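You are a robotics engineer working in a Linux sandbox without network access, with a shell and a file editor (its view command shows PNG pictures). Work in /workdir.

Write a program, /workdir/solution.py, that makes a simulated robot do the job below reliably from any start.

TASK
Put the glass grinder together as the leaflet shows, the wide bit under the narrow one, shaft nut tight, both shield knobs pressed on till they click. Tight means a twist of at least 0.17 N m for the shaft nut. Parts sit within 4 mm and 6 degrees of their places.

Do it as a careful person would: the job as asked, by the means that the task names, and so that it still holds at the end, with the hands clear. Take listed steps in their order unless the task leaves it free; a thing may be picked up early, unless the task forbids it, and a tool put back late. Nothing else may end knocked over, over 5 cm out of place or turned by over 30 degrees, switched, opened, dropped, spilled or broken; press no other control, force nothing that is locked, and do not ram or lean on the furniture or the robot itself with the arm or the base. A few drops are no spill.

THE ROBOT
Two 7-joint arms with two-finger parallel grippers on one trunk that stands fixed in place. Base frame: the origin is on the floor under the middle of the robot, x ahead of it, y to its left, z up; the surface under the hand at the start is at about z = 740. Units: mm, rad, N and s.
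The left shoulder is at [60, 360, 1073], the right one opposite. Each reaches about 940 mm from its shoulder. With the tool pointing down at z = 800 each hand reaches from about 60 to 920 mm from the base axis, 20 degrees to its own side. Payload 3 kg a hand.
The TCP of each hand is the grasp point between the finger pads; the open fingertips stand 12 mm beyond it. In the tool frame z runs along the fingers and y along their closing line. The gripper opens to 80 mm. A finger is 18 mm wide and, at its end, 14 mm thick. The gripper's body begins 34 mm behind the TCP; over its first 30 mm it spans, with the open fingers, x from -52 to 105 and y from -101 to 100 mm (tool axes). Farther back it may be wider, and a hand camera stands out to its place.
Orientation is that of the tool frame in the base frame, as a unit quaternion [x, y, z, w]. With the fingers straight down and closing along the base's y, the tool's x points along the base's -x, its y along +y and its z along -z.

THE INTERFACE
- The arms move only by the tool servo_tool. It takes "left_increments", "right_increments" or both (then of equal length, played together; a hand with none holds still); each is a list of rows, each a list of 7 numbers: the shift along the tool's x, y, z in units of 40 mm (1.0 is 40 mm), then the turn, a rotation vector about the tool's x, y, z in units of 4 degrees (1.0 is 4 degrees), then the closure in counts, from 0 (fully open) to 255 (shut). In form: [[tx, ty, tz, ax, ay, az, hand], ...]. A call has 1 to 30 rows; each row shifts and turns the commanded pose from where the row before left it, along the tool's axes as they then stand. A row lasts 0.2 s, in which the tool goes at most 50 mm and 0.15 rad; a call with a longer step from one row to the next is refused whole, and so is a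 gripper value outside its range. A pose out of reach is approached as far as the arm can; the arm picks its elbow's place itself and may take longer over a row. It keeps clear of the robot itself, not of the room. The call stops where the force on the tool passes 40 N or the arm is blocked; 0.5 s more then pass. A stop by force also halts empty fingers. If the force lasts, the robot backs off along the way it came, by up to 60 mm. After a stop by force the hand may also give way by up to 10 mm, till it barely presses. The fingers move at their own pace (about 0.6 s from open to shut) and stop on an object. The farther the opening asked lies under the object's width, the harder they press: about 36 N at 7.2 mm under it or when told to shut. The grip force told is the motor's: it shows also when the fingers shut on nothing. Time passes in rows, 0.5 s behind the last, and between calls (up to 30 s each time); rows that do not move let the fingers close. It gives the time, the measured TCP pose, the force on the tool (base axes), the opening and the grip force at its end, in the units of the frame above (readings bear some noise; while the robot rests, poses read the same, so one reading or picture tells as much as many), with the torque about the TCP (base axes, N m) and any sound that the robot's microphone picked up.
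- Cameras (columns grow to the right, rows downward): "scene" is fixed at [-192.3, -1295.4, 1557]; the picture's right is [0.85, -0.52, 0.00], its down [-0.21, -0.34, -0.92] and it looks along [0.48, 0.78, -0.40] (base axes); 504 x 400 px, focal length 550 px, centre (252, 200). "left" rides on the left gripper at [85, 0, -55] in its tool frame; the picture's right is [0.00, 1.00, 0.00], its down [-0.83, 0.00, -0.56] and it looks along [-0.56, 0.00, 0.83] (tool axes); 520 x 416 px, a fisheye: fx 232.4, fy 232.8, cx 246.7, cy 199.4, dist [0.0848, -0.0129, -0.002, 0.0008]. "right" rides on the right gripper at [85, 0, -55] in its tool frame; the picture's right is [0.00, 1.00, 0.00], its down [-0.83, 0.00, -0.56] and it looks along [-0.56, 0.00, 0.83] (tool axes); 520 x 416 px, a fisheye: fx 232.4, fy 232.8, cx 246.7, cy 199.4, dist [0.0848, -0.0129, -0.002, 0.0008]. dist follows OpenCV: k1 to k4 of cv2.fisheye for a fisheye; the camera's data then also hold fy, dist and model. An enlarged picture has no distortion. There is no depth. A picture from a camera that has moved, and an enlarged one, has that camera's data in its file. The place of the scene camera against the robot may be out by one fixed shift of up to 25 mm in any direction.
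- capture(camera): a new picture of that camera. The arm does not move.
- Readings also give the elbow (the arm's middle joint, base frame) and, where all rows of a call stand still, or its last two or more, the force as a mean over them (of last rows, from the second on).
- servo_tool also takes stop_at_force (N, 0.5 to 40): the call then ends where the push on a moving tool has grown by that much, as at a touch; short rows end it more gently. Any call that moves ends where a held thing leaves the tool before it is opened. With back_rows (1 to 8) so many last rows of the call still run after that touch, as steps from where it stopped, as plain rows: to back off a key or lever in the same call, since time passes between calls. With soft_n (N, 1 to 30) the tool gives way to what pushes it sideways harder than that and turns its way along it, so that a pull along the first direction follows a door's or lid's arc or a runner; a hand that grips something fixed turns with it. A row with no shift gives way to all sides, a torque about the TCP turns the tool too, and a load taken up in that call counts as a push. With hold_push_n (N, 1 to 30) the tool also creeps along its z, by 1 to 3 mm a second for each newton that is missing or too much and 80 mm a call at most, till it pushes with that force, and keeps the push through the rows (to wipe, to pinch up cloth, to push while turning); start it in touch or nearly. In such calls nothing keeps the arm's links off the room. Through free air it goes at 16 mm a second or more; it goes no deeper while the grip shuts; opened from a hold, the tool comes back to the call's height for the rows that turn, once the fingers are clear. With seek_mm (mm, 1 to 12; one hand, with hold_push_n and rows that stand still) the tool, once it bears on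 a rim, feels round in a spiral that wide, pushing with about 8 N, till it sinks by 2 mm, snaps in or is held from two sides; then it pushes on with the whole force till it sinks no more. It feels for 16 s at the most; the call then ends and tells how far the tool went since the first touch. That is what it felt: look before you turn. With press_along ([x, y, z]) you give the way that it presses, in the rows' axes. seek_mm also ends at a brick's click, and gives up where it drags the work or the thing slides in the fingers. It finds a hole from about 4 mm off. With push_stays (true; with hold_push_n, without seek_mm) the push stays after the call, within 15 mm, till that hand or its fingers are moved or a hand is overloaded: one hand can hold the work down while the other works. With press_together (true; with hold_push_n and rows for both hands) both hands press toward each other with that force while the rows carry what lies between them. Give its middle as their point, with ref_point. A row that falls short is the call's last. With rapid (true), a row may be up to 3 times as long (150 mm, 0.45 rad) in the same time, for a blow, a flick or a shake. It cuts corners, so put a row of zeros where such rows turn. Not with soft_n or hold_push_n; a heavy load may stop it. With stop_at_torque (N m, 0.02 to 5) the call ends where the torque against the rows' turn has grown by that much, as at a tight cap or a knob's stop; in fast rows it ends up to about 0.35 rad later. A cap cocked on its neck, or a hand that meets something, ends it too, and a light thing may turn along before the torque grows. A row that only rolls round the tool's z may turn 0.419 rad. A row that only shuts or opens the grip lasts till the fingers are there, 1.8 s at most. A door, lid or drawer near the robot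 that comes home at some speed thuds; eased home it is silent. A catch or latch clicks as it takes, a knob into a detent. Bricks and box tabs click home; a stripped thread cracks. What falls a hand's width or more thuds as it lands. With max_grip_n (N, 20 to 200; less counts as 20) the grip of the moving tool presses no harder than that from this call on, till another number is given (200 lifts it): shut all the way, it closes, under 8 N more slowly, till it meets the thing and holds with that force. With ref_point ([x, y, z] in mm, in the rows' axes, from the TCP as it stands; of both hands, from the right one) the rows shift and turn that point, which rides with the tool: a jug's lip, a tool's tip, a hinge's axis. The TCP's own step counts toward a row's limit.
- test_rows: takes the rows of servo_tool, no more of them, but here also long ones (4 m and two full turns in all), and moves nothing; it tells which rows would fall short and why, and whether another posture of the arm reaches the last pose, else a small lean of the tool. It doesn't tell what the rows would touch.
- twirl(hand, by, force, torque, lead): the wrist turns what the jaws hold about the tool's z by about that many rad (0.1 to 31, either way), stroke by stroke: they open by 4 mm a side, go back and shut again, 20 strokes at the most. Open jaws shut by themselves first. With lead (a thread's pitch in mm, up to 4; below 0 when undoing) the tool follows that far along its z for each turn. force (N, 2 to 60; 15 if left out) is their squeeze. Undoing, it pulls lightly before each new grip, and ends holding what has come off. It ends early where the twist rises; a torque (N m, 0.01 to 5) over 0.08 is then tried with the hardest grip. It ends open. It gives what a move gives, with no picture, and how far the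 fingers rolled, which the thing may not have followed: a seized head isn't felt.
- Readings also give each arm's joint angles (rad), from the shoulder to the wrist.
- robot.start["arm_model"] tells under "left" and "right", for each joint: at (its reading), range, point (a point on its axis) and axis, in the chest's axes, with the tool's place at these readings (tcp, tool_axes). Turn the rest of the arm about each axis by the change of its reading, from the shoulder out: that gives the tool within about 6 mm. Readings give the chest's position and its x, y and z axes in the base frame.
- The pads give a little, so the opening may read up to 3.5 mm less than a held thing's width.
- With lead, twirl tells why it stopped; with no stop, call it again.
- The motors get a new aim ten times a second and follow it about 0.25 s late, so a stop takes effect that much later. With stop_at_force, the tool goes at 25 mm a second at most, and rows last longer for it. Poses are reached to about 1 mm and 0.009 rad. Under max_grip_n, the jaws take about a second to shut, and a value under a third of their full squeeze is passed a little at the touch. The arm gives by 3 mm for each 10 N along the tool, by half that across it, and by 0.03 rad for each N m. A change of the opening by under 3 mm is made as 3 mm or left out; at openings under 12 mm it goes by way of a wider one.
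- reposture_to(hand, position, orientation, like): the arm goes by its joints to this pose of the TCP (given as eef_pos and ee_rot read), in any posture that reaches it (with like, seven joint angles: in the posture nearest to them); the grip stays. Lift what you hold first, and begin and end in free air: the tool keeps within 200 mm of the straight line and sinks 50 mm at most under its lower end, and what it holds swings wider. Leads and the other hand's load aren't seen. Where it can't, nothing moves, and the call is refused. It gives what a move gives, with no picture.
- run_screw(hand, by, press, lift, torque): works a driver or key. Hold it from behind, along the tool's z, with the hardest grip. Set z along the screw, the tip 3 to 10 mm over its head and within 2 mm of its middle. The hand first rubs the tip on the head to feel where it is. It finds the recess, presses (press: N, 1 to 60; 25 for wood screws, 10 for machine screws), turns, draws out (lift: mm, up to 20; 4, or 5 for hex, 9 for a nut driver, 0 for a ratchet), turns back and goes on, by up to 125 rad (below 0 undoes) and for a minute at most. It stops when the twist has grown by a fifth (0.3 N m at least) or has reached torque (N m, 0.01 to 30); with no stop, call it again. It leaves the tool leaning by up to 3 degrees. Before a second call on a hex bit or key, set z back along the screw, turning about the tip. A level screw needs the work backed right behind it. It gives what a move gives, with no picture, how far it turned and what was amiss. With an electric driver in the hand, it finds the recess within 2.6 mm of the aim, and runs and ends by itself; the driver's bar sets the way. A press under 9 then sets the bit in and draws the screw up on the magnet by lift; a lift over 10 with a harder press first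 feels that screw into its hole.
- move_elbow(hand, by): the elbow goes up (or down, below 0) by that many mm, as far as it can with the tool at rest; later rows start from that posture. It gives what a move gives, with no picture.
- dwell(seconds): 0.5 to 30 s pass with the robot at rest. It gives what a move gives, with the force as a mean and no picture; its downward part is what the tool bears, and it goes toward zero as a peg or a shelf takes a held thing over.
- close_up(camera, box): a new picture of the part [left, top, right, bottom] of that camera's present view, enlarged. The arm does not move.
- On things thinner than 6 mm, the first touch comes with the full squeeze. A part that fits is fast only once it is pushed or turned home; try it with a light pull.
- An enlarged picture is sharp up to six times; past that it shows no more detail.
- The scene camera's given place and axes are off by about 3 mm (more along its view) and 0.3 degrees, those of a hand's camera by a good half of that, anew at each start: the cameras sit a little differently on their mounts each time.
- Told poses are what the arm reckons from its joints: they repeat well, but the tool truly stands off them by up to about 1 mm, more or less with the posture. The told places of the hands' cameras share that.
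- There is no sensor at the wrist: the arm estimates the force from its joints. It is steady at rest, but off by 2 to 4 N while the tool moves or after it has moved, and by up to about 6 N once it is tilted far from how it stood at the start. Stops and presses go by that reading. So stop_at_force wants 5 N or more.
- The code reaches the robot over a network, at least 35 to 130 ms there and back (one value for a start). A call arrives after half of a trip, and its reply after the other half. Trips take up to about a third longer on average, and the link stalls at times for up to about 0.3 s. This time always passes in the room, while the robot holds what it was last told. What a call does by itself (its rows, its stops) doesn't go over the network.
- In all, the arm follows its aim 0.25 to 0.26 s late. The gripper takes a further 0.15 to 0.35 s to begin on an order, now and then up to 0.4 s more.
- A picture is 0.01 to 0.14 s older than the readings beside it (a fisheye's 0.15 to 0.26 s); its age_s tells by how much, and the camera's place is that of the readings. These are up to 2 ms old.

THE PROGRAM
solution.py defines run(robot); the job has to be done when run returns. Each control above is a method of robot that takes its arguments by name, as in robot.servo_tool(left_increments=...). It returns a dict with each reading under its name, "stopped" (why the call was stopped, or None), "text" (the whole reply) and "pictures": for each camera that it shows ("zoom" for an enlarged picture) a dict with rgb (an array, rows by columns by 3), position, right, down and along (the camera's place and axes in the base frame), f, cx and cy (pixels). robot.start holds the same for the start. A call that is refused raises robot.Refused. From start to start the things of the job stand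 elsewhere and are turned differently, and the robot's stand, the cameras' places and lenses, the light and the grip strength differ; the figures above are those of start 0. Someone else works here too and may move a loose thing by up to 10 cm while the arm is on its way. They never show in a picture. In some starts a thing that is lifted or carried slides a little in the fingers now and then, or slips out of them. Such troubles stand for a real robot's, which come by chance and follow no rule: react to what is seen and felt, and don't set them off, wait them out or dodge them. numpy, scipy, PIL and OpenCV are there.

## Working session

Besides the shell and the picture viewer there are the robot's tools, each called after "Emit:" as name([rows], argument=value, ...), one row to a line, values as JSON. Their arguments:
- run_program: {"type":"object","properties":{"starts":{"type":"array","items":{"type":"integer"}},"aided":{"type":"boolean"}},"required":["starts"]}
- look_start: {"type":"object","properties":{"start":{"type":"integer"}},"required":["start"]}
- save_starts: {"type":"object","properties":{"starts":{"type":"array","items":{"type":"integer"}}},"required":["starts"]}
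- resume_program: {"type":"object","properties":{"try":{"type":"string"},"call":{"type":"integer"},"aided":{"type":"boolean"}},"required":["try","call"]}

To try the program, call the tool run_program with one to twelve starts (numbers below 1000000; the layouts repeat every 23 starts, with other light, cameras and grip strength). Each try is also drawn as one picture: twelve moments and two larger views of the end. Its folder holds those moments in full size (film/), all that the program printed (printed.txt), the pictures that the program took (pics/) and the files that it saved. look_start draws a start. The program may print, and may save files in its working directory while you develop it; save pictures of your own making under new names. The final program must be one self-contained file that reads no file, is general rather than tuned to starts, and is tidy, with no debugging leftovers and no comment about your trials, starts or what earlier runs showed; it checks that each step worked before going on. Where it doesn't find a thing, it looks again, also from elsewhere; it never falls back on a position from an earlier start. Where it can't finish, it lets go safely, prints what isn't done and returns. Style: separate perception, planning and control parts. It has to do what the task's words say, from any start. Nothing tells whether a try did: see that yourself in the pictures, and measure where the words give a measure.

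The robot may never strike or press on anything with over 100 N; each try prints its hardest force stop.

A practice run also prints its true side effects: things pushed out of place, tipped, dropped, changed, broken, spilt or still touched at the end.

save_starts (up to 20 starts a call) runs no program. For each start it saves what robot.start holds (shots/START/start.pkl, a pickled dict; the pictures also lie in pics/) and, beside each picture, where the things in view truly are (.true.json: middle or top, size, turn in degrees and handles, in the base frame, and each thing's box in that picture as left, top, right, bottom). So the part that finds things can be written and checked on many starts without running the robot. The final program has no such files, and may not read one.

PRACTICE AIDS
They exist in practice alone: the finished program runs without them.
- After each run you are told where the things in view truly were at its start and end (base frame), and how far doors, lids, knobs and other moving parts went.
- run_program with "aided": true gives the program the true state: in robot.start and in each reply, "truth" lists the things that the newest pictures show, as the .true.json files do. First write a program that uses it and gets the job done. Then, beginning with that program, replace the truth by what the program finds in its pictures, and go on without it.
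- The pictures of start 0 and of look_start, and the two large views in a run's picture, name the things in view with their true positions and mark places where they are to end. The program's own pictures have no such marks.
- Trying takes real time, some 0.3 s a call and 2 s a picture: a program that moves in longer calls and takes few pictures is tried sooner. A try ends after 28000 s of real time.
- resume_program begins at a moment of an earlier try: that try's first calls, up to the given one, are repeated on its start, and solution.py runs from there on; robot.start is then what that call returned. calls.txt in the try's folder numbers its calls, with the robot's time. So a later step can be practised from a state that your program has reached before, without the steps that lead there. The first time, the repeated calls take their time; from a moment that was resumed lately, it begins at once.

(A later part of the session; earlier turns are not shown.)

```bash
cd /workdir/src; sed -n 40,72p plan.py; echo -------; cat control.py handle.py
```

```text
    grasp: Grasp
    tool: np.ndarray
    cost: float

    @property
    def part(self):
        return self.tool @ inverse(self.grasp.pose)


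@dataclass
class Route:
    """A pick, and what follows it: the part is placed, set down to rest, given to the other hand or dragged."""
    cost: float
    pick: Stance
    place: Stance = None
    rest: Stance = None
    give: Stance = None
    take: Stance = None
    drag: Stance = None


def way_out(tool):
    """The way along which open fingers come to a standing part and leave it: as steep as their pads allow."""
    closing = tool[:3, 1]
    return unit(Z - closing * closing[2]) if abs(closing[2]) < 0.7 else -tool[:3, 2]


def pinch_grasps(kind, pinch):
    """The grasps on one pair of faces, priced by how much of the pads bears and how far off centre."""
    half = np.maximum(pinch.half, 0.5)
    reaches = half + (1.5 if kind.is_round else 4, 6)
    ticks = [np.linspace(-reach, reach, 2 * min(math.ceil(reach / 1.5), 8) + 1) for reach in reaches]
    places = np.array([(u, 0, v) for u, v in itertools.product(*ticks)])
-------
from plan import *

# ======================================================================
# CONTROL: one arm
# ======================================================================

WIDEST = 80.1
MOST_ROWS = 30
SQUASH = 8.0


class Mishap(Exception):
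    """Something did not go as planned; the step is to be tried anew."""


class Loss(Mishap):
    """A thing is not where it was thought to be."""

    def __init__(self, thing, place):
        super().__init__(f"the {thing.kind.name} is not {place}")
        self.thing = thing


class Link:
    """The robot's interface and its newest readings."""

    def __init__(self, robot):
        self.robot, self.readings = robot, dict(robot.start)
        self.is_settled = True

    def call(self, name, **arguments):
        try:
            reply = getattr(self.robot, name)(**arguments)
        except self.robot.Refused as refusal:
            raise Mishap(f"{name} was refused: {refusal}")
        self.readings.update(reply)
        self.is_settled = name in ("dwell", "close_up")
        return reply

    def settle(self):
        if not self.is_settled:
            self.call("dwell", seconds=0.5)


def eased(start, leg):
    """The same way from a start pose, begun and ended gently."""
    poses, rows = [start, *leg], np.arange(len(leg) + 2)
    speeds = np.minimum(np.minimum(rows + 1, len(rows) - rows), 3)
    marks = np.cumsum(speeds) / speeds.sum() * len(leg) - 1e-9
    return [between(poses[int(mark)], poses[int(mark) + 1], mark % 1) for mark in marks]


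class Arm:
    """An arm with its hand and its camera. load is the thing it holds, hold that thing's pose in the tool's frame."""

    def __init__(self, link, name, side):
        self.link, self.name, self.side = link, name, side
        self.kinematics = Kinematics(link.readings, name)
        self.camera = Camera(link.readings["pictures"][name])
        self.closure = 0.0
        self.load = self.hold = self.grasp = None

    def reading(self, name):
        return np.array(self.link.readings[f"{self.name}_{name}"], float)

    @property
    def pose(self):
        return frame(Rotation.from_quat(self.reading("ee_rot")).as_matrix(), self.reading("eef_pos"))

    @property
    def joints(self):
        return self.reading("joint angles")

    @property
    def opening(self):
        return float(self.reading("grip_width"))

    def bearing(self, pose):
        """The hand's pose that gives its load a pose."""
        return pose @ inverse(self.hold)

    def act(self, name, **arguments):
        reply = self.link.call(name, **arguments)
        if self.load:
            self.load.pose = self.pose @ self.hold
            if "left the tool" in str(reply["stopped"]):
                self.link.settle()
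                self.check_grip()
                raise Mishap(f"the {self.load.kind.name} has slipped")
        return reply

    def servo(self, poses, **options):
        """One row to each pose."""
        rows, last = [], self.pose
        for pose in poses:
            step, last = inverse(last) @ pose, pose
            rows.append([*map(float, step[:3, 3] / 40), *map(float, np.degrees(rotvec(step[:3, :3])) / 4), self.closure])
        return self.act("servo_tool", **{f"{self.name}_increments": rows}, **options)

    def unwind(self):
        """Brings an elbow that has strayed back over the shoulder; the hand stays where it is."""
        (upright,), (spare,) = self.kinematics.solve([self.pose])
        strayed, pose = self.joints, self.pose
        count = math.floor(abs(strayed[2]) / 0.3) if spare > 0.1 else 0
        for joints in np.linspace(strayed, upright, count + 1)[1:]:
            with contextlib.suppress(Mishap):
                self.act("reposture_to", hand=self.name, position=pose[:3, 3].tolist(), like=joints.tolist(),
                         orientation=Rotation.from_matrix(pose[:3, :3]).as_quat().tolist())

    def follow(self, legs):
        """Goes along legs of poses through free air."""
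        calls, last = [[]], self.pose
        for leg in legs:
            if not leg or len(leg) == 1 and max(gap(last, leg[0])) < 0.05:
                continue
            for part in np.array_split(leg, math.ceil(len(leg) / (MOST_ROWS - 2))):
                poses, last = eased(last, part), part[-1]
                calls += [[]] if len(calls[-1]) + len(poses) > MOST_ROWS else []
                calls[-1] += poses
        for poses in filter(None, calls):
            stopped = self.servo(poses)["stopped"]
            distance, angle = gap(self.pose, poses[-1])
            if stopped or distance > 12 or angle > 5:
                raise Mishap(f"the {self.name} arm did not get through: {stopped or 'out of reach'}")

    def slide(self, target, step=20.0):
        self.follow([straight(self.pose, target, step)])

    def aim(self, target):
        """Goes to a pose close by, and works off what the joints' friction leaves."""
        self.slide(target, 8.0)
        for _ in range(3):
            self.link.settle()
            distance, angle = gap(self.pose, target)
            if distance < 0.45 and angle < 0.35:
                break
            self.servo([between(self.pose, target, 0.6)])

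    def feel(self, target, force, step):
        """Goes straight to a target in rows of step mm unless something resists; tells whether it did."""
        poses = straight(self.pose, target, step, 2.0)
        for first in range(0, len(poses), MOST_ROWS):
            if self.servo(poses[first:first + MOST_ROWS], stop_at_force=force)["stopped"]:
                return True
        return False

    def press(self, force, poses, **options):
        """Pushes straight down with a force while it goes through some poses; returns the reply."""
        return self.servo(poses, hold_push_n=force, press_along=(-self.pose[2, :3]).tolist(), **options)

    def set_opening(self, opening, **options):
        self.closure = float(np.clip(255 * (1 - opening / WIDEST), 0, 255))
        self.servo([self.pose], **options)

    def grip(self, thing, grasp, hold):
        """Shuts the fingers on a thing, which then has the given pose in the tool's frame."""
        self.set_opening(max(grasp.width - thing.kind.squeeze, 0))
        self.load, self.grasp, self.hold = thing, grasp, hold
        self.check_grip()

    def check_grip(self):
        is_slack = self.reading("finger_force") < 1.0
        if is_slack or not -SQUASH < self.opening - self.grasp.width < 2.0 or self.opening < 0.4:
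            thing = self.load
            self.release()
            raise Loss(thing, "in the fingers")

    def release(self):
        self.load = None
        self.set_opening(self.grasp.opening)

    def picture(self, box):
        self.link.settle()
        picture = self.link.call("close_up", camera=self.name, box=box)["pictures"]["zoom"]
        return View(picture, self.reading("eef_pos"), self.opening, self.camera)

    def calibrate(self):
        """Finds the camera's true place on the tool from pictures of the pads."""
        shifts = []
        for opening in (70, 50, 30):
            self.set_opening(opening)
            shifts.append(camera_shift(self.views(carry(self.pose, pads_shapes(opening)[0].corners))[0]))
        self.camera.mount = moved(self.camera.mount, np.median(shifts, axis=0))
        self.set_opening(60)

    def views(self, points):
        """Enlarged pictures that show some points."""
        self.link.settle()
        return [self.picture(box) for box in self.camera.boxes(self.pose, points)]
from scout import *

# ======================================================================
# CONTROL: picking up, setting down and handing over
# ======================================================================

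TOUCH = 7.0
DRAGGING = 10.0
STAND_OFF = 50.0


class Handler(Scout):
    """Takes parts up and passes them on, and checks each move by sight and by feel."""

    def fetch(self, thing, stance):
        """Picks a thing up and lifts it clear."""
        self.take_hold(thing, stance)
        self.lift(stance.arm)

    def take_hold(self, thing, stance):
        arm, grasp, kind = stance.arm, stance.grasp, thing.kind
        own, out = inverse(thing.pose) @ stance.tool, way_out(stance.tool)
        self.go(arm, withdrawn(arm, stance.tool, out * STAND_OFF))
        arm.set_opening(grasp.opening)
        self.confirm(thing, arm.views(carry(thing.pose, kind.shape.corners)))
        tool = thing.pose @ own
        arm.slide(moved(tool, out * 25))
        if arm.feel(tool, TOUCH, 4.0):
            raise Mishap(f"the fingers met something on their way to the {kind.name}")
        arm.aim(tool)
        arm.grip(thing, grasp, inverse(own))

    def confirm(self, thing, views):
        """Fits a standing thing's pose anew; it counts as lost if it is not there any more."""
        pose, score = refit(thing.kind, thing.pose, views, self.scene.bodies(thing), belief((2, 2, 0.7), (0.4, 0.4, 3)))
        if score < DOUBTFUL or thing.kind.gap(pose, thing.pose)[0] > 4:
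            raise Loss(thing, "where it was")
        thing.pose = pose

    def lift(self, arm):
        """Draws the load out of whatever it stands in."""
        space, (shape, pose) = Space(self.obstacles()), arm.load.body
        rise = next((rise for rise in (22, 35, 50, 65) if space.room(shape, moved(pose, Z * rise), 2.0) > 0), 80)
        if arm.feel(withdrawn(arm, arm.pose, Z * rise), 15.0, 5.0):
            raise Mishap(f"the {arm.load.kind.name} is caught")
        arm.slide(withdrawn(arm, arm.pose, Z * 25))
        self.check_hold(arm)

    def check_hold(self, arm, views=None):
        """Measures how the load sits in the fingers, and whether it is there at all."""
        arm.check_grip()
        thing, kind = arm.load, arm.load.kind
        views = views or arm.views(carry(thing.pose, kind.shape.corners))
        pose, score = find_held(kind, arm.grasp.width, arm.hold, views, self.scene.bodies(thing))
        arm.hold, thing.pose = inverse(views[0].tool) @ pose, pose
        return score

    def lower(self, arm, pose):
        """Lets the load down to a pose; tells how far above it the load met something."""
        tool = arm.bearing(pose)
        if arm.pose[2, 3] > tool[2, 3] + 14 and arm.feel(moved(tool, Z * 10), TOUCH, 4.0):
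            return arm.pose[2, 3] - tool[2, 3]
        arm.feel(moved(tool, -Z * 1.5), TOUCH, 1.5)
        return arm.pose[2, 3] - tool[2, 3]

    def let_go(self, arm):
        """Opens the fingers and draws them clear."""
        arm.release()
        out = way_out(arm.pose)
        arm.slide(withdrawn(arm, arm.pose, out * STAND_OFF), 10.0)

    def set_down(self, arm, stance):
        thing, pose = arm.load, stance.part
        self.go(arm, arm.bearing(moved(pose, Z * 35)))
        self.check_hold(arm)
        arm.aim(arm.bearing(moved(pose, Z * 8)))
        self.lower(arm, pose)
        self.let_go(arm)
        thing.pose = pose

    def drag(self, thing, start, end):
        """Draws a flat thing along the table under the fingertips."""
        arm = start.arm
        self.go(arm, withdrawn(arm, start.tool, Z * STAND_OFF))
        arm.set_opening(start.grasp.opening)
        self.confirm(thing, arm.views(carry(thing.pose, thing.kind.shape.corners)))
        arm.slide(moved(start.tool, Z * 10))
        arm.feel(moved(start.tool, -Z * (HOVER + 5)), TOUCH, 2.0)
        touch, way = arm.pose, end.tool[:3, 3] - start.tool[:3, 3]
        arm.press(DRAGGING, [touch] * 4 + straight(touch, moved(touch, way), 6.0))
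        thing.pose = moved(thing.pose, (arm.pose[:3, 3] - touch[:3, 3]) * (1, 1, 0))
        arm.servo(straight(arm.pose, moved(arm.pose, Z * STAND_OFF), 8.0))
        self.confirm(thing, arm.views(carry(thing.pose, thing.kind.shape.corners)))

    def hand_over(self, give, take):
        """Passes the load of one hand to the other."""
        giver, taker, thing = give.arm, take.arm, give.arm.load
        self.go(giver, give.tool)
        self.check_hold(giver)
        own = take.grasp.pose
        self.travel(taker, thing.pose @ own @ shift(0, 0, -65))
        taker.set_opening(take.grasp.opening + 6)
        views = taker.views(carry(thing.pose, thing.kind.shape.corners))
        blockers = [*self.scene.bodies(thing), (hand_shape(round(giver.opening)), giver.pose)]
        pose, _ = refit(thing.kind, thing.pose, views, blockers, belief((1.5, 1.5, 1.5), (0.7, 0.7, 0.7)))
        taker.slide(pose @ own @ shift(0, 0, -30))
        if taker.feel(pose @ own, TOUCH, 4.0):
            raise Mishap(f"the hands met over the {thing.kind.name}")
        taker.aim(pose @ own)
        taker.grip(thing, take.grasp, inverse(own))
        giver.release()
        giver.slide(giver.pose @ shift(0, 0, -65), 10.0)
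        self.check_hold(taker)
```

```bash
cd /workdir/src; cat scout.py job.py
```

```text
from control import *

# ======================================================================
# CONTROL: getting about, and looking for things
# ======================================================================

OVERVIEW_HEIGHT = 1085.0
OVERVIEW_BOX = [115, 5, 379, 269]
# Places and yaws from which the hands see the whole table between them, in the order of a tour.
OVERVIEWS = {"right": [(465, -330, 0), (465, -100, 0), (625, 20, 0), (625, -210, 0), (765, -330, 0), (750, -100, 0),
                       (750, -100, 180), (765, -330, 180), (600, -400, 90)],
             "left": [(465, 380, 0), (465, 130, 0), (625, 250, 0), (640, 520, 50), (720, 520, 10), (765, 380, 0),
                      (750, 130, 0), (750, 130, -180), (765, 380, -180)]}
LOOSE_KINDS = [TRAY, SHIELD, GRID, GRID, FENCE, SEAL, FILLER, SPONGE, WIDE_BIT, NARROW_BIT, NUT, KNOB, KNOB]


class Scout:
    """Moves the hands among the things, and keeps track of where these are."""

    def __init__(self, robot):
        self.link = Link(robot)
        self.arms = [Arm(self.link, "left", 1), Arm(self.link, "right", -1)]
        self.scene, self.last_seen = Scene(), {}

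    def other(self, arm):
        return self.arms[arm is self.arms[0]]

    def obstacles(self, *left_out):
        held = [arm.load for arm in self.arms]
        return self.scene.fixtures + self.scene.bodies(*left_out, *held)

    def travel(self, arm, target, *left_out):
        other = self.other(arm)
        bodies = self.obstacles(*left_out) + arm_bodies(other, other.pose, other.joints, other.opening)
        bodies += [other.load.body] if other.load else []
        path = find_path(arm, target, Space(bodies))
        if path is None:
            raise Mishap(f"the {arm.name} arm finds no way")
        over, down = path
        arm.follow(over)
        if sum(map(len, over)) > 3:
            arm.unwind()
        arm.follow([down])

    def park(self, arm):
        if gap(arm.pose, parking_pose(arm))[0] > 20:
            self.travel(arm, parking_pose(arm))

    def go(self, arm, target, *left_out):
        """Takes a hand to a pose, with the other one out of the way."""
        self.park(self.other(arm))
        self.travel(arm, target, *left_out)

    def overview(self, near=None, within=np.inf, swing=0):
        """Wide pictures of the table, or of its part around a point."""
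        views = []
        for arm in self.arms[::-1]:
            for x, y, yaw in OVERVIEWS[arm.name]:
                if near is None or length(near[:2] - (x, y) - 40 * turn(Z, yaw)[:2, 0]) < within:
                    with contextlib.suppress(Mishap):
                        self.go(arm, tool_pose((x, y, OVERVIEW_HEIGHT), yaw - swing * arm.side))
                        views.append(arm.picture(OVERVIEW_BOX))
        return views

    def look_at(self, centre, radius, count, *left_out, earlier=(), arms=None):
        """Close pictures of a ball from so many sides."""
        views, eyes, stands = [], [view.eye for view in earlier], 0
        while stands < count and len(eyes) < len(earlier) + count + 2:
            arm, tool = find_viewpoint(arms or self.arms, centre, radius, Space(self.obstacles()),
                                       self.scene.bodies(*left_out), eyes)
            if arm is None:
                break
            eyes.append(carry(tool, arm.camera.mount[:3, 3]))
            with contextlib.suppress(Mishap):
                self.go(arm, tool)
                views += arm.views(centre + ring(8) * radius)
                stands += 1
        if not views:
            raise Mishap("no hand can get a look there")
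        return views

    def examine(self, kind, centre, within):
        """Looks closely for a thing within some distance of a point; returns it, and how well the pictures agree."""
        radius = 1.15 * kind.shape.radius + within
        views = self.look_at(centre, radius, 2)
        pose, score = find_lying(self.scene, kind, centre, within, views)
        if 0.25 < score < SURE:
            views += self.look_at(carry(pose, kind.shape.centre), radius, 1, earlier=views)
            pose, score = max(find_lying(self.scene, kind, centre, within, views),
                              find_tumbled(self.scene, kind, pose, views), key=lambda found: found[1])
        return Thing(kind, pose), score * (not collides(self.scene, kind, pose, 3.5))

    def find(self, kind, views, floors):
        """Adds a thing to the scene that wide pictures hint at and close ones bear out; None if there is none."""
        rise = min(np.ptp(kind.shape.bounds, axis=0)) * (0.2 if kind.bears else 0.5)
        best, best_score = None, LIKELY
        for pose, _ in itertools.islice(find_candidates(self.scene, kind, views, rise, floors), 4):
            with contextlib.suppress(Mishap):
                thing, score = self.examine(kind, carry(pose, kind.shape.centre), 10)
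                if score > best_score:
                    best, best_score = thing, score
            if best_score > SURE:
                break
        if best:
            self.scene.things.append(best)
        return best

    def find_fixture(self, kind, views, rise):
        """The pose of one of the large things that the others stand around or in."""
        pose, score = next(find_candidates(self.scene, kind, views, rise), (None, 0.0))
        if score < 0.2:
            raise Mishap(f"the {kind.name} is not to be seen")
        return pose

    def find_holder(self, holder, colour, rise, views):
        """Adds a holder to the scene, and what stands in it; returns them all."""
        pose = levelled(self.find_fixture(loaded(holder, colour), views, rise), TABLE)
        return [self.scene.add(holder, pose)] + [self.scene.add(kind, pose @ shift(*at)) for kind, at in LOADS[holder]]

    def measure_housing(self, members):
        """Fits the housing to close pictures, along with the parts that ride on it."""
        housing, *riders = members
        views = self.look_at(housing.centre, 150, 3, *members)
        guesses = [levelled(housing.pose, TABLE) @ turn(Z, yaw) for yaw in (0, -1.5, 1.5, -3, 3)]
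        pose, _ = search(HOUSING, guesses, patch(12, 1.5, X, Y), views, self.scene.bodies(housing), 1.5, LEVEL, 3)
        refit_group(self.scene, members, views, pose, LEVEL)

    def measure_loads(self, members, views):
        """Fits a holder to close pictures, and then each of the things that stand in it."""
        holder, *loads = members
        for thing, (_, at) in zip(loads, LOADS[holder.kind]):
            thing.pose = holder.pose @ shift(*at)
        pose, _ = search(loaded(holder.kind, "wood"), [holder.pose @ turn(Z, yaw) for yaw in (0, -2, 2, -4, 4)],
                         patch(8, 1.5, X, Y), views, self.scene.bodies(*members), 1.5, LEVEL, 3)
        refit_group(self.scene, members, views, pose, LEVEL)
        for thing in loads:
            offsets = patch(8, 1.2, thing.pose[:3, 0]) if thing.kind.wobble > 1 else patch(1.2, 1.2, X, Y)
            thing.pose, _ = find_near(thing.kind, thing.pose, views, self.scene.bodies(thing), offsets)

    def forget(self, thing):
        self.scene.things.remove(thing)
        self.last_seen[thing.kind] = thing.centre

    def look_for(self, kind):
        """Looks for a missing thing where it was last, then all over the table, and then from other sides."""
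        near = self.last_seen.pop(kind, None)
        for within, swing in ((230, 0), (np.inf, 0), (np.inf, 70))[near is None:]:
            views = self.overview(near, within, swing)
            if views and self.find(kind, views, [thing for thing in self.scene.things if thing.kind.bears]):
                return
        raise Mishap(f"the {kind.name} is nowhere to be seen")

    def survey(self):
        """Finds the cameras' true places on the hands, the table's bounds and the whole kit."""
        for arm in self.arms:
            arm.calibrate()
        scene, views = self.scene, self.overview()
        for arm in self.arms:
            arm.camera.balance([view for view in views if view.camera is arm.camera])
        find_walls(scene, views)
        pose, score = find_leaflet(scene, views)
        if score > 0.2:
            scene.fixtures.append(leaflet_stand(scene.add(LEAFLET, pose)))
        housing = scene.add(HOUSING, self.find_fixture(HOUSING, views, DECK))
        board, rack = (self.find_holder(*holder, views) for holder in ((BOARD, "wood", 14), (RACK, "yellow", 50)))
        self.measure_housing([housing])
        self.measure_loads(board, self.look_at(board[0].centre + 30 * Z, 135, 3, *board))
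        self.measure_loads(rack, self.look_at(rack[0].centre + 30 * Z, 100, 3, *rack))
        for kind in LOOSE_KINDS:
            self.find(kind, views, board[:1] if kind.shape.radius < 60 else ())
from handle import *

# ======================================================================
# CONTROL: the job, step by step
# ======================================================================

TRIES = 7
LIGHT_PUSH = 15.0
TWIST = 0.25
PITCH = 1.25


class Job(Handler):
    """Puts the grinder together. placed holds the parts that are in or on their seats, secured the steps felt to hold."""

    def __init__(self, robot):
        super().__init__(robot)
        self.steps, self.placed, self.secured, self.shunned = leaflet_steps(), {}, set(), []

    @property
    def housing(self):
        return self.scene.of_kind(HOUSING)[0]

    def seat_of(self, step):
        """Where a step's part belongs, going by the housing and by the parts that take it."""
        home = self.housing.pose
        mates = [(mate, place) for mate, place in step.mates if mate in self.placed]
        if not mates:
            return home @ step.seat
        planned = np.array([(*place, step.seat[2, 3] + step.entry) for _, place in mates])
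        actual = np.array([carry(inverse(home) @ self.placed[mate].pose @ inverse(mate.seat), point)
                           for (mate, _), point in zip(mates, planned)])
        swing = heading(actual[-1] - actual[0]) - heading(planned[-1] - planned[0])
        return home @ shift(*actual.mean(0)[:2]) @ turn(Z, swing) @ shift(*-planned.mean(0)[:2]) @ step.seat

    def above(self, step, height):
        return moved(self.seat_of(step), Z * height)

    def offset(self, step, pose):
        """How far a pose of a step's part is beside its seat, above it, and turned against it."""
        seat = self.seat_of(step)
        way = carry(pose, step.kind.shape.centre) - carry(seat, step.kind.shape.centre)
        return length(way[:2]), way[2], step.kind.gap(pose, seat)[1]

    def refit_assembly(self, views, start, trust):
        """Fits the housing, with all that is on it, to pictures; tells how well they agree."""
        refit_group(self.scene, [self.housing, *self.placed.values()], views, start, trust)
        return agreement(HOUSING, self.housing.pose, views, self.scene.bodies(self.housing))

    def refit_mates(self, step, views):
        """Measures how the parts that take a step's part stand within the play of their own seats."""
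        for mate in {mate for mate, _ in step.mates if mate in self.placed}:
            thing, lean = self.placed[mate], 1.0 if mate.kind is POST else 0.05
            trust = belief((0.4, 0.4, 0.1), (lean, lean, 0.3), pivot=-thing.kind.shape.centre)
            thing.pose, _ = refit(thing.kind, thing.pose, views, self.scene.bodies(thing), trust)

    def route_for(self, step, thing):
        return plan_route(self.arms, thing, step, self.seat_of(step), Space(self.obstacles(thing)), self.shunned)

    def loose(self, kind):
        return [thing for thing in self.scene.of_kind(kind) if thing not in self.placed.values()]

    def take_up(self, step):
        """Gets a step's part into a hand that can seat it; returns the stance in which it can."""
        for _ in range(10):
            things = [arm.load for arm in self.arms if arm.load] or self.loose(step.kind)
            routes = [(route, thing) for thing in things if (route := self.route_for(step, thing))]
            if not routes:
                raise Mishap(f"no hand can bring the {step.name} to its seat")
            route, thing = min(routes, key=lambda pair: pair[0].cost)
            if route.drag:
                self.drag(thing, route.pick, route.drag)
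            elif route.pick.arm.load is None:
                self.shunned.append(route.pick.tool)
                self.fetch(thing, route.pick)
            elif route.place:
                return route.place
            elif route.rest:
                self.set_down(route.pick.arm, route.rest)
            else:
                self.hand_over(route.give, route.take)
        raise Mishap(f"the {step.name} does not come to lie as needed")

    def line_up(self, stance, step):
        """Brings a hand's load right over its seat, going by sight."""
        arm, shape, space = stance.arm, step.kind.shape, Space(self.obstacles())
        arm.hold = inverse(stance.tool) @ self.above(step, step.short)
        height = next(height for height in itertools.count(step.entry + 30, 10)
                      if space.room(shape, self.above(step, height), 10) >= 10)
        self.go(arm, withdrawn(arm, arm.bearing(self.seat_of(step)), Z * height))
        wide = arm.views(carry(self.housing.pose, HOUSING.shape.corners))
        self.refit_assembly(wide, levelled(self.housing.pose, TABLE), belief((2, 2, 1), (0.3, 0.3, 0.5)))
        self.check_hold(arm)
        arm.slide(withdrawn(arm, arm.bearing(self.seat_of(step)), Z * height))
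        if arm.feel(arm.bearing(self.above(step, step.entry + 5)), TOUCH, 5.0):
            raise Mishap(f"the {step.name} met something on its way down")
        close = arm.views(np.vstack([carry(pose, shape.corners) for pose in (self.above(step, step.entry - 10), arm.load.pose)]))
        self.check_hold(arm, close)
        self.refit_assembly(wide + close, self.housing.pose, belief((0.7, 0.7, 0.5), (0.15, 0.15, 0.2)))
        self.refit_mates(step, wide + close)
        arm.aim(arm.bearing(self.above(step, step.entry + 2.5)))

    def insert(self, arm, step, short):
        """Lets the load down till it is short mm above its seat; where it catches, feels for the way and pushes."""
        if step.push > LIGHT_PUSH:
            arm.set_opening(0)
        left = self.lower(arm, self.above(step, short))
        for _ in range(5):
            if left < 3 and (step in self.secured or not step.clicks):
                break
            self.push(arm, step, seek_mm=3)
            before, left = left, self.offset(step, arm.load.pose)[1] - short
            if before - left < 1.5:
                break
        if 1.2 < left < 3 or left < 3 and step.clicks and step not in self.secured:
            self.push(arm, step)

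    def push(self, arm, step, **options):
        reply = arm.press(step.push, [arm.pose] * (2 if options else 8), **options)
        if step.clicks and "click" in reply["text"]:
            self.secured.add(step)

    def screw_down(self, arm, step):
        """Starts the load on its thread and turns it till it is tight."""
        thing = arm.load
        if self.offset(step, thing.pose)[1] > step.entry and self.lower(arm, self.above(step, step.entry - 4)) > 5:
            self.push(arm, step, seek_mm=3)
        arm.load = None
        self.placed[step] = thing
        for _ in range(5):
            stopped = arm.act("twirl", hand=arm.name, by=31, force=15, torque=TWIST, lead=PITCH)["stopped"]
            if "rose to the torque" in str(stopped):
                self.secured.add(step)
                break
        thing.pose = self.seat_of(step)

    def drive(self, arm, step, short):
        """Puts the load, which is lined up, into its seat and lets it go."""
        thing = arm.load
        if step.screwed:
            self.screw_down(arm, step)
        else:
            self.insert(arm, step, short)
            if self.offset(step, thing.pose)[1] > step.entry - 2.5:
                raise Mishap(f"the {step.name} does not go into its seat")
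        self.placed[step] = thing
        self.let_go(arm)
        self.inspect(step, arm.views(carry(thing.pose, thing.kind.shape.corners)))

    def drive_on(self, step):
        """Takes a new hold of a part that stands proud of its seat, and drives it on."""
        thing = self.placed[step]
        stance = plan_regrip(self.arms, step, self.seat_of(step), Space(self.obstacles(thing)))
        if stance is None:
            raise Mishap(f"no hand can get at the {step.name}")
        height = self.offset(step, thing.pose)[1]
        thing.pose = self.above(step, height)
        stance.tool = moved(stance.tool, Z * height)
        self.take_hold(thing, stance)
        del self.placed[step]
        self.drive(stance.arm, step, 0.0)

    def inspect(self, step, views):
        """Measures how far a placed part is above its seat; it is lost if it is not there at all."""
        thing = self.placed[step]
        for _ in range(2):
            pose, score = find_seated(step, self.seat_of(step), views, self.scene.bodies(thing))
            beside, height, angle = self.offset(step, pose)
            if score > DOUBTFUL and beside < 3.5 and angle < (5 if height < 3 else 20):
                thing.pose = pose if height > 2.5 else self.seat_of(step)
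                return
            views = self.look_at(thing.centre, 15 + 1.1 * thing.kind.shape.radius, 2, thing, earlier=views)
        raise Loss(thing, "in its seat")

    def is_done(self, step):
        return (step in self.placed and self.offset(step, self.placed[step].pose)[1] < 1
                and (step in self.secured or not (step.screwed or step.clicks)))

    def forget(self, thing):
        super().forget(thing)
        self.placed = {step: part for step, part in self.placed.items() if part is not thing}
        self.secured &= set(self.placed)

    def recover(self):
        """Draws the hands up from whatever they have met."""
        for arm in self.arms:
            if arm.pose[2, 3] < 1020:
                with contextlib.suppress(Mishap):
                    arm.servo(straight(arm.pose, withdrawn(arm, arm.pose, Z * 40), 5.0), stop_at_force=30)

    def attempt(self, step):
        if step in self.placed:
            self.drive_on(step)
        elif self.loose(step.kind):
            stance = self.take_up(step)
            self.line_up(stance, step)
            self.drive(stance.arm, step, step.short)
        else:
            self.look_for(step.kind)

    def do(self, step):
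        """Does one step, over again if need be; tells whether it is done."""
        self.shunned = []
        for _ in range(TRIES):
            if self.is_done(step):
                break
            try:
                self.attempt(step)
            except Mishap as mishap:
                print(f"{step.name}: {mishap}")
                if isinstance(mishap, Loss):
                    self.forget(mishap.thing)
                self.recover()
        return self.is_done(step)

    def assemble(self):
        for step in self.steps:
            if not self.do(step):
                break
        for arm in self.arms:
            self.park(arm)
```

```bash
cd /workdir/src; cat survey.py; sed -n 1,175p geom.py
```

```text
from vision import *

# ======================================================================
# PERCEPTION: what stands where on the table
# ======================================================================

SURE, LIKELY, DOUBTFUL = 0.6, 0.42, 0.3
GIVE = 0.3


class Scene:
    """The things found so far, the fixed obstacles, and the part of the table top that things may stand on."""

    def __init__(self):
        self.things, self.fixtures = [], []
        self.low, self.high = np.array([240.0, -560.0]), np.array([1200.0, 1000.0])

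    def add(self, kind, pose):
        self.things.append(Thing(kind, pose))
        return self.things[-1]

    def of_kind(self, kind):
        return [thing for thing in self.things if thing.kind is kind]

    def bodies(self, *left_out):
        return [thing.body for thing in self.things if thing not in left_out]

    def floors(self, points, *left_out):
        """The height of the top on which something would lie at each point."""
        heights = np.full(len(points), TABLE)
        for thing in self.things:
            if thing.kind.bears and thing not in left_out:
                low, high = thing.kind.shape.boxes[0]
                x, y = (points[:, :2] - thing.pose[:2, 3]).dot(thing.pose[:2, :2]).T
                over = (x > low[0]) & (x < high[0]) & (y > low[1]) & (y < high[1])
                heights[over] = np.maximum(heights[over], carry(thing.pose, (0, 0, high[2]))[2])
        return heights

    def cells(self, step):
        ticks = [np.arange(low, high, step) for low, high in zip(self.low, self.high)]
        return np.stack([*np.meshgrid(*ticks, indexing="ij"), np.full([len(t) for t in ticks], TABLE)], -1)

    def pieces(self, floors):
        """The corners of the convex pieces of all things, but for the bases of some that serve as floors."""
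        return [carry(thing.pose, thing.kind.shape.pieces[thing in floors:]) for thing in self.things]


def votes(points, colour, views, pieces):
    """For each of a sheet of points: the share of the pictures with a free sight of it that show the colour there."""
    coloured, seen = np.zeros((2, *points.shape[:2]), np.float32)
    points = points.astype(np.float32)
    for view in views:
        free = view.uncovered(pieces)
        x, y, depth = cv2.split(cv2.transform(points, inverse(view.pose)[:3]))
        zoom = np.float32(view.focal) / np.maximum(depth, 1)
        columns, rows = x * zoom + np.float32(view.middle[0]), y * zoom + np.float32(view.middle[1])
        coloured += cv2.remap(view.mask(colour) * free, columns, rows, cv2.INTER_LINEAR)
        seen += cv2.remap(free, columns, rows, cv2.INTER_LINEAR)
    return coloured / (seen + 0.5)


def find_walls(scene, views):
    """Bounds the table by where its colour ends, and stands walls at its far and left edges."""
    cells = scene.cells(8.0)
    top = votes(cells, "table", views, []) > 0.4
    for axis in (0, 1):
        ticks = np.moveaxis(cells[..., axis], axis, 0)[:, 0][top.sum(1 - axis) >= 12]
        scene.high[axis] = ticks.max()
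    stand_walls(scene)


def stand_walls(scene):
    far, left = scene.high
    for xs, ys, zs in (((far, far + 200), (-1500, left + 200), (0, 2500)), ((-500, far), (left, left + 200), (0, 2500)),
                       ((240, far), (-1500, left), (TABLE - 200, TABLE))):
        scene.fixtures.append((Shape(400).box(xs, ys, zs, weight=0), SAME))


def find_leaflet(scene, views):
    """The pose of the leaflet, which stands facing the robot, and how well the pictures agree."""
    found = [(None, 0.0)]
    for spot in likely_spots(scene, LEAFLET, views, 130, ())[:3]:
        near = [view for view in views if view.shows(view.project(spot + ring(12) * 170)).any()]
        poses = [LEAFLET.resting(turn(Z, yaw) @ LEAFLET.lies[0], *spot[:2], TABLE + 4.5) for yaw in range(-12, 13, 2)]
        found.append(search(LEAFLET, poses, patch(130, 6, X, Y), near, [], 6, belief((15, 15, 2), (0.1, 0.5, 5)), 4))
    return max(found, key=lambda pair: pair[1])


def leaflet_stand(leaflet):
    """A body that fills the room under the leaflet."""
    stand = Shape(20)
    for height in range(50, 251, 50):
        stand.box((0.58 * height + 6, 200), (-170, 170), (0, height), weight=0)
    return stand, flat_pose(*leaflet.pose[:2, 3], TABLE, heading(leaflet.pose[:3, 1]) - 90)


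def likely_spots(scene, kind, views, rise, floors):
    """Where the colour of a thing gathers in about its size, rise above the table or a floor; the likeliest first."""
    size = min(kind.shape.radius / 3, np.sort(np.ptp(kind.shape.bounds, axis=0))[1] / 2)
    step = min(10.0, max(3.5, size / 3))
    cells = scene.cells(step)
    others = [thing for thing in scene.things if thing not in floors]
    cells[..., 2] = scene.floors(cells.reshape(-1, 3), *others).reshape(cells.shape[:2]) + rise
    shares = votes(cells, kind.colour, views, scene.pieces(floors))
    blobs = cv2.GaussianBlur(shares, (0, 0), size / step) - 0.7 * cv2.GaussianBlur(shares, (0, 0), 3 * size / step)
    reach = 2 * round(2 * size / step) + 1
    peaks = (blobs == cv2.dilate(blobs, np.ones((reach, reach)))) & (blobs > max(0.015, 0.15 * blobs.max()))
    return cells[peaks][np.argsort(-blobs[peaks])]


def best_views(views, spot, radius, blockers, count):
    """The pictures that show most of a ball, and largest."""
    probes = spot + ring(8) * radius * 0.7
    views = sorted((view for view in views if view.shows(view.project(spot))), key=lambda view: -view.scale(spot))[:8]
    merits = [view.unhidden(probes, view.in_the_way(blockers, spot, radius)).mean() ** 2 * view.scale(spot) for view in views]
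    return [views[k] for k in np.argsort(merits)[::-1][:count] if merits[k] > 0.2 * max(merits)]


def find_lying(scene, kind, spot, within, views, tilt=0.4):
    """The pose in which a thing best rests near a spot, and how well the pictures agree with it."""
    step = round(max(1.2 + kind.shape.radius / 35, within / 8), 1)
    floors = [TABLE]
    if kind.shape.radius < 80:
        floors = np.unique(scene.floors(spot + patch(within, within / 2, X, Y)).round())
    poses = [kind.resting(lie, *spot[:2], floor) for lie in lying_turns(kind, step) for floor in floors]
    tilt = max(tilt, kind.wobble)
    return search(kind, poses, patch(within, step, X, Y), views, scene.bodies(), step, belief((15, 15, 1.2), (tilt, tilt, 20)), 3)


def find_tumbled(scene, kind, guess, views):
    """Like find_lying, near a first guess, for a thing that may lean on something."""
    step = round(2 + kind.shape.radius / 25, 1)
    swing = min(20.0, math.degrees(2 * step / kind.shape.radius))
    longest = np.argmax(np.ptp(kind.shape.bounds, axis=0))
    lies = sorted(lying_turns(kind, 1.3 * step), key=lambda lie: -abs(lie[:3, longest] @ guess[:3, longest]))
    tilts = [SAME] + [turn(axis, swing * k) for k in (1, 2) for axis in ring(5 * k)]
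    centre = carry(guess, kind.shape.centre)
    poses = [shift(*centre) @ tilt @ lie @ shift(*-kind.shape.centre) for lie in lies[:16] for tilt in tilts]
    return search(kind, poses, patch(4 * step, step, X, Y, Z), views, scene.bodies(), step, FREE, 6)


def refit(kind, pose, views, blockers, trust):
    """A pose fitted anew from close by, and how well the pictures agree with it."""
    pose = fit(kind.shape, pose, views, blockers, trust, (2.5, 2.0, 1.5, 1.0, 0.8, 0.7))
    return pose, agreement(kind, pose, views, blockers)


def find_near(kind, pose, views, blockers, offsets):
    """The pose of a standing thing, or else a much better one at one of some offsets; and how well the pictures agree."""
    trust = belief((2, 2, 0.7), (kind.wobble, 0.4, 3) if kind.wobble > 1 else (0.4, 0.4, 3),
                   pose[:3, :3] if kind.wobble > 1 else np.eye(3), pose[:3, 3] - carry(pose, kind.shape.centre))
    kept = refit(kind, pose, views, blockers, trust)
    leans = sorted(np.arange(-(kind.wobble // 1), kind.wobble), key=abs)
    other = search(kind, [pose @ turn(X, lean) for lean in leans], offsets, views, blockers, 1.2, trust, 3)
    return other if other[1] > kept[1] + 0.05 else kept


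def refit_group(scene, members, views, start, trust):
    """Fits a thing to pictures along with the others that ride on it, and moves them all."""
    own = [inverse(members[0].pose) @ thing.pose for thing in members]
    riders = [(thing.kind.shape, pose) for thing, pose in zip(members[1:], own[1:])]
    base = fit(members[0].kind.shape, start, views, scene.bodies(*members), trust, (3, 2.5, 2, 1.5, 1, 0.8, 0.7), riders)
    for thing, pose in zip(members, own):
        thing.pose = base @ pose


def find_held(kind, width, hold, views, blockers):
    """The pose of a part between the pads, where it may have slid or swung, and how well the pictures agree."""
    tool = views[0].tool
    if kind.is_soft:
        kind = replace(kind, shape=kind.shape.squashed(hold[1, :3], min(1.0, (views[0].opening + GIVE) / width)))
    axes, pivot = tool[:3, :3], -tool[:3, :3] @ carry(hold, kind.shape.centre)
    kept = refit(kind, tool @ hold, views, blockers, belief((1.0, 0.4, 0.6), (1.0, 1.5, 1.0), axes, pivot))
    swing = min(8.0, math.degrees(3 / kind.shape.radius))
    guesses = [tool @ turn(Y, swing * k) @ hold for k in sorted(range(-6, 7), key=abs)]
    slid = search(kind, guesses, patch(10, 1.2, axes[:, 0], axes[:, 2]), views, blockers, 1.2,
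                  belief((5, 0.4, 5), (1.5, 10, 1.5), axes, pivot), 3)
    return slid if slid[1] > kept[1] + 0.08 else kept


def find_seated(step, seat, views, blockers):
    """The pose of a part in its seat or on the way into it, and how well the pictures agree."""
    kind, lean = step.kind, 2.0 if step.kind.shape.radius < 100 else 1.0
    trust = belief((1, 1, 0.7), (lean, lean, 1))
    home = refit(kind, seat, views, blockers, trust)
    heights = np.arange(0, step.entry + 2, 1.0)[:, None] * Z
    proud = search(kind, [seat], heights, views, blockers, 1.2, trust, 3)
    return proud if proud[1] > home[1] + 0.05 else home


def collides(scene, kind, pose, depth):
    """Would the thing be sunk so many mm into another one there?"""
    centre = carry(pose, kind.shape.centre)
    return any(clearance(kind.shape, pose, *thing.body, 1.0) < -depth or length(centre - thing.centre) < 10
               for thing in scene.things)


def find_candidates(scene, kind, views, rise, floors=()):
    """Poses in which wide pictures may show a thing, with their agreement; the likeliest first."""
    doubtful = []
    for spot in likely_spots(scene, kind, views, rise, floors)[:8 if kind.shape.radius < 30 else 6]:
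        near = best_views(views, spot, kind.shape.radius, scene.bodies(), 3)
        if near:
            found = find_lying(scene, kind, spot, 6 + 0.4 * kind.shape.radius, near, 2.0)
            if collides(scene, kind, found[0], 7):
                continue
            if found[1] > LIKELY:
                yield found
            else:
                doubtful.append(found)
    yield from sorted(doubtful, key=lambda found: -found[1])
import contextlib
import functools
import itertools
import math
from dataclasses import dataclass, field, replace

import cv2
import numpy as np
from scipy.spatial import ConvexHull
from scipy.spatial.transform import Rotation

# ======================================================================
# GEOMETRY: poses are 4 x 4 matrices in mm; angles are in degrees
# ======================================================================

cv2.setNumThreads(1)
X, Y, Z = np.eye(3)
SAME = np.eye(4)
SIDES = (-1, 1)


def shift(x=0.0, y=0.0, z=0.0):
    pose = SAME.copy()
    pose[:3, 3] = x, y, z
    return pose


def turn(axis, degrees):
    pose = SAME.copy()
    pose[:3, :3] = cv2.Rodrigues(np.asarray(axis, float) * math.radians(degrees))[0]
    return pose


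def frame(rotation, origin):
    pose = SAME.copy()
    pose[:3, :3], pose[:3, 3] = rotation, origin
    return pose


def inverse(pose):
    return frame(pose[:3, :3].T, -pose[:3, :3].T @ pose[:3, 3])


def moved(pose, offset):
    return frame(pose[:3, :3], pose[:3, 3] + offset)


def carry(pose, points):
    return np.asarray(points, float) @ pose[:3, :3].T + pose[:3, 3]


def dot(a, b):
    return np.einsum("...i,...i", a, b)


def cross(a, b):
    return a[..., [1, 2, 0]] * b[..., [2, 0, 1]] - a[..., [2, 0, 1]] * b[..., [1, 2, 0]]


def unit(vectors):
    vectors = np.asarray(vectors, float)
    return vectors / (np.sqrt(dot(vectors, vectors))[..., None] + 1e-12)


def length(vector):
    return math.hypot(*vector)


def rotvec(rotation):
    return Rotation.from_matrix(rotation).as_rotvec()


def nudged(pose, step, about):
    """The pose shifted by step[:3] and turned by the rotation vector step[3:] about a point."""
    rotation = cv2.Rodrigues(np.asarray(step[3:], float))[0]
    return frame(rotation @ pose[:3, :3], about + rotation @ (pose[:3, 3] - about) + step[:3])


def angle_of(cosine):
    return math.degrees(math.acos(min(max(cosine, -1.0), 1.0)))


def angle_between(a, b):
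    return angle_of(np.dot(a, b) / (length(a) * length(b) + 1e-12))


def gap(a, b):
    """Distance and angle between two poses."""
    return length(a[:3, 3] - b[:3, 3]), angle_of(((a[:3, :3] * b[:3, :3]).sum() - 1) / 2)


def between(a, b, share):
    rotation = a[:3, :3] @ cv2.Rodrigues(rotvec(a[:3, :3].T @ b[:3, :3]) * share)[0]
    return frame(rotation, a[:3, 3] + share * (b[:3, 3] - a[:3, 3]))


def heading(vector):
    return math.degrees(math.atan2(vector[1], vector[0]))


def flat_pose(x, y, z, yaw):
    return shift(x, y, z) @ turn(Z, yaw)


def levelled(pose, z):
    return flat_pose(*pose[:2, 3], z, heading(pose[:3, 0]))


def ring(count):
    """Level unit vectors, evenly spread."""
    angles = (np.arange(count) + 0.5) * 2 * math.pi / count
    return np.stack([np.cos(angles), np.sin(angles), 0 * angles], 1)


class Shape:
    """A rigid body of boxes and turned pieces: its edges for the cameras, its bulk for the planner."""

    def __init__(self, spacing):
        self.spacing = spacing
        self.boxes = np.zeros((0, 2, 3))
        self.rods = np.zeros((0, 5))
        self.skin = np.zeros((0, 3))
        # Edge samples: point, tangent, the two face normals, radius, side of a round flank, weight.
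        self.edges = np.zeros((0, 15))

    def _add_edges(self, points, tangent, first, second, radius=0.0, side=0.0, weight=1.0):
        rows = np.zeros((len(points), 15))
        rows[:, 0:3], rows[:, 3:6], rows[:, 6:9], rows[:, 9:12] = points, tangent, first, second
        rows[:, 12:] = radius, side, weight
        if weight > 0:
            self.edges = np.vstack([self.edges, rows])

    def line(self, a, b, first, second, radius=0.0, side=0.0, weight=1.0):
        """A straight edge between two faces with the given normals."""
        way = np.subtract(b, a)
        count = max(2, round(length(way) / self.spacing))
        points = a + np.outer((np.arange(count) + 0.5) / count, way)
        self._add_edges(points, unit(way), first, second, radius, side, weight)
        return self

    def circle(self, radius, z, first=(0, 1), second=(-1, 0), at=(0, 0), weight=1.0):
        """A round edge between two faces, whose normals are given as (outward, upward)."""
        out = ring(max(12, round(2 * math.pi * radius / self.spacing)))
        self._add_edges(out * radius + (*at, z), np.cross(Z, out), out * first[0] + Z * first[1],
                        out * second[0] + Z * second[1], weight=weight)
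        return self

    def box(self, xs, ys, zs, rounding=0.0, weight=1.0, foot=0.5):
        """A box between the given bounds; foot weighs the edges on which it stands."""
        bounds = np.sort(np.array([xs, ys, zs], float), axis=1).T
        self.boxes = np.vstack([self.boxes, [bounds]])
        for axis, si, sj in itertools.product(range(3), (0, 1), (0, 1)):
            i, j = (axis + 1) % 3, (axis + 2) % 3
            first, second = np.eye(3)[i] * (2 * si - 1), np.eye(3)[j] * (2 * sj - 1)
            a, b = ends = bounds.copy()
            ends[:, i], ends[:, j] = bounds[si, i], bounds[sj, j]
            self.skin = np.vstack([self.skin, np.linspace(a, b, math.ceil(length(b - a) / (2 * self.spacing)) + 1)])
            inward, along = -rounding * (first + second), rounding * np.eye(3)[axis]
            share = foot if first[2] + second[2] < 0 else 1.0
            self.line(a + inward + along, b + inward - along, first, second, rounding, 0, weight * share)
        return self

    def turned(self, profile, at=(0, 0), weight=1.0, foot=0.5):
        """A body of revolution; the profile of (radius, z) runs outward, upward and then inward."""
        profile = np.array(profile, float)
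        steps = np.diff(profile, axis=0)
        normals = unit(np.stack([steps[:, 1], -steps[:, 0]], 1))
        for k in range(1, len(profile) - 1):
            share = foot if profile[k, 1] == profile[:, 1].min() else 1.0
            if np.cross((*steps[k - 1], 0), (*steps[k], 0))[2] < 0:
                share *= 0.5
            self.circle(*profile[k], normals[k - 1], normals[k], at, weight * share)
        for (r0, z0), (r1, z1) in zip(profile[:-1], profile[1:]):
            if z1 <= z0:
                continue
```

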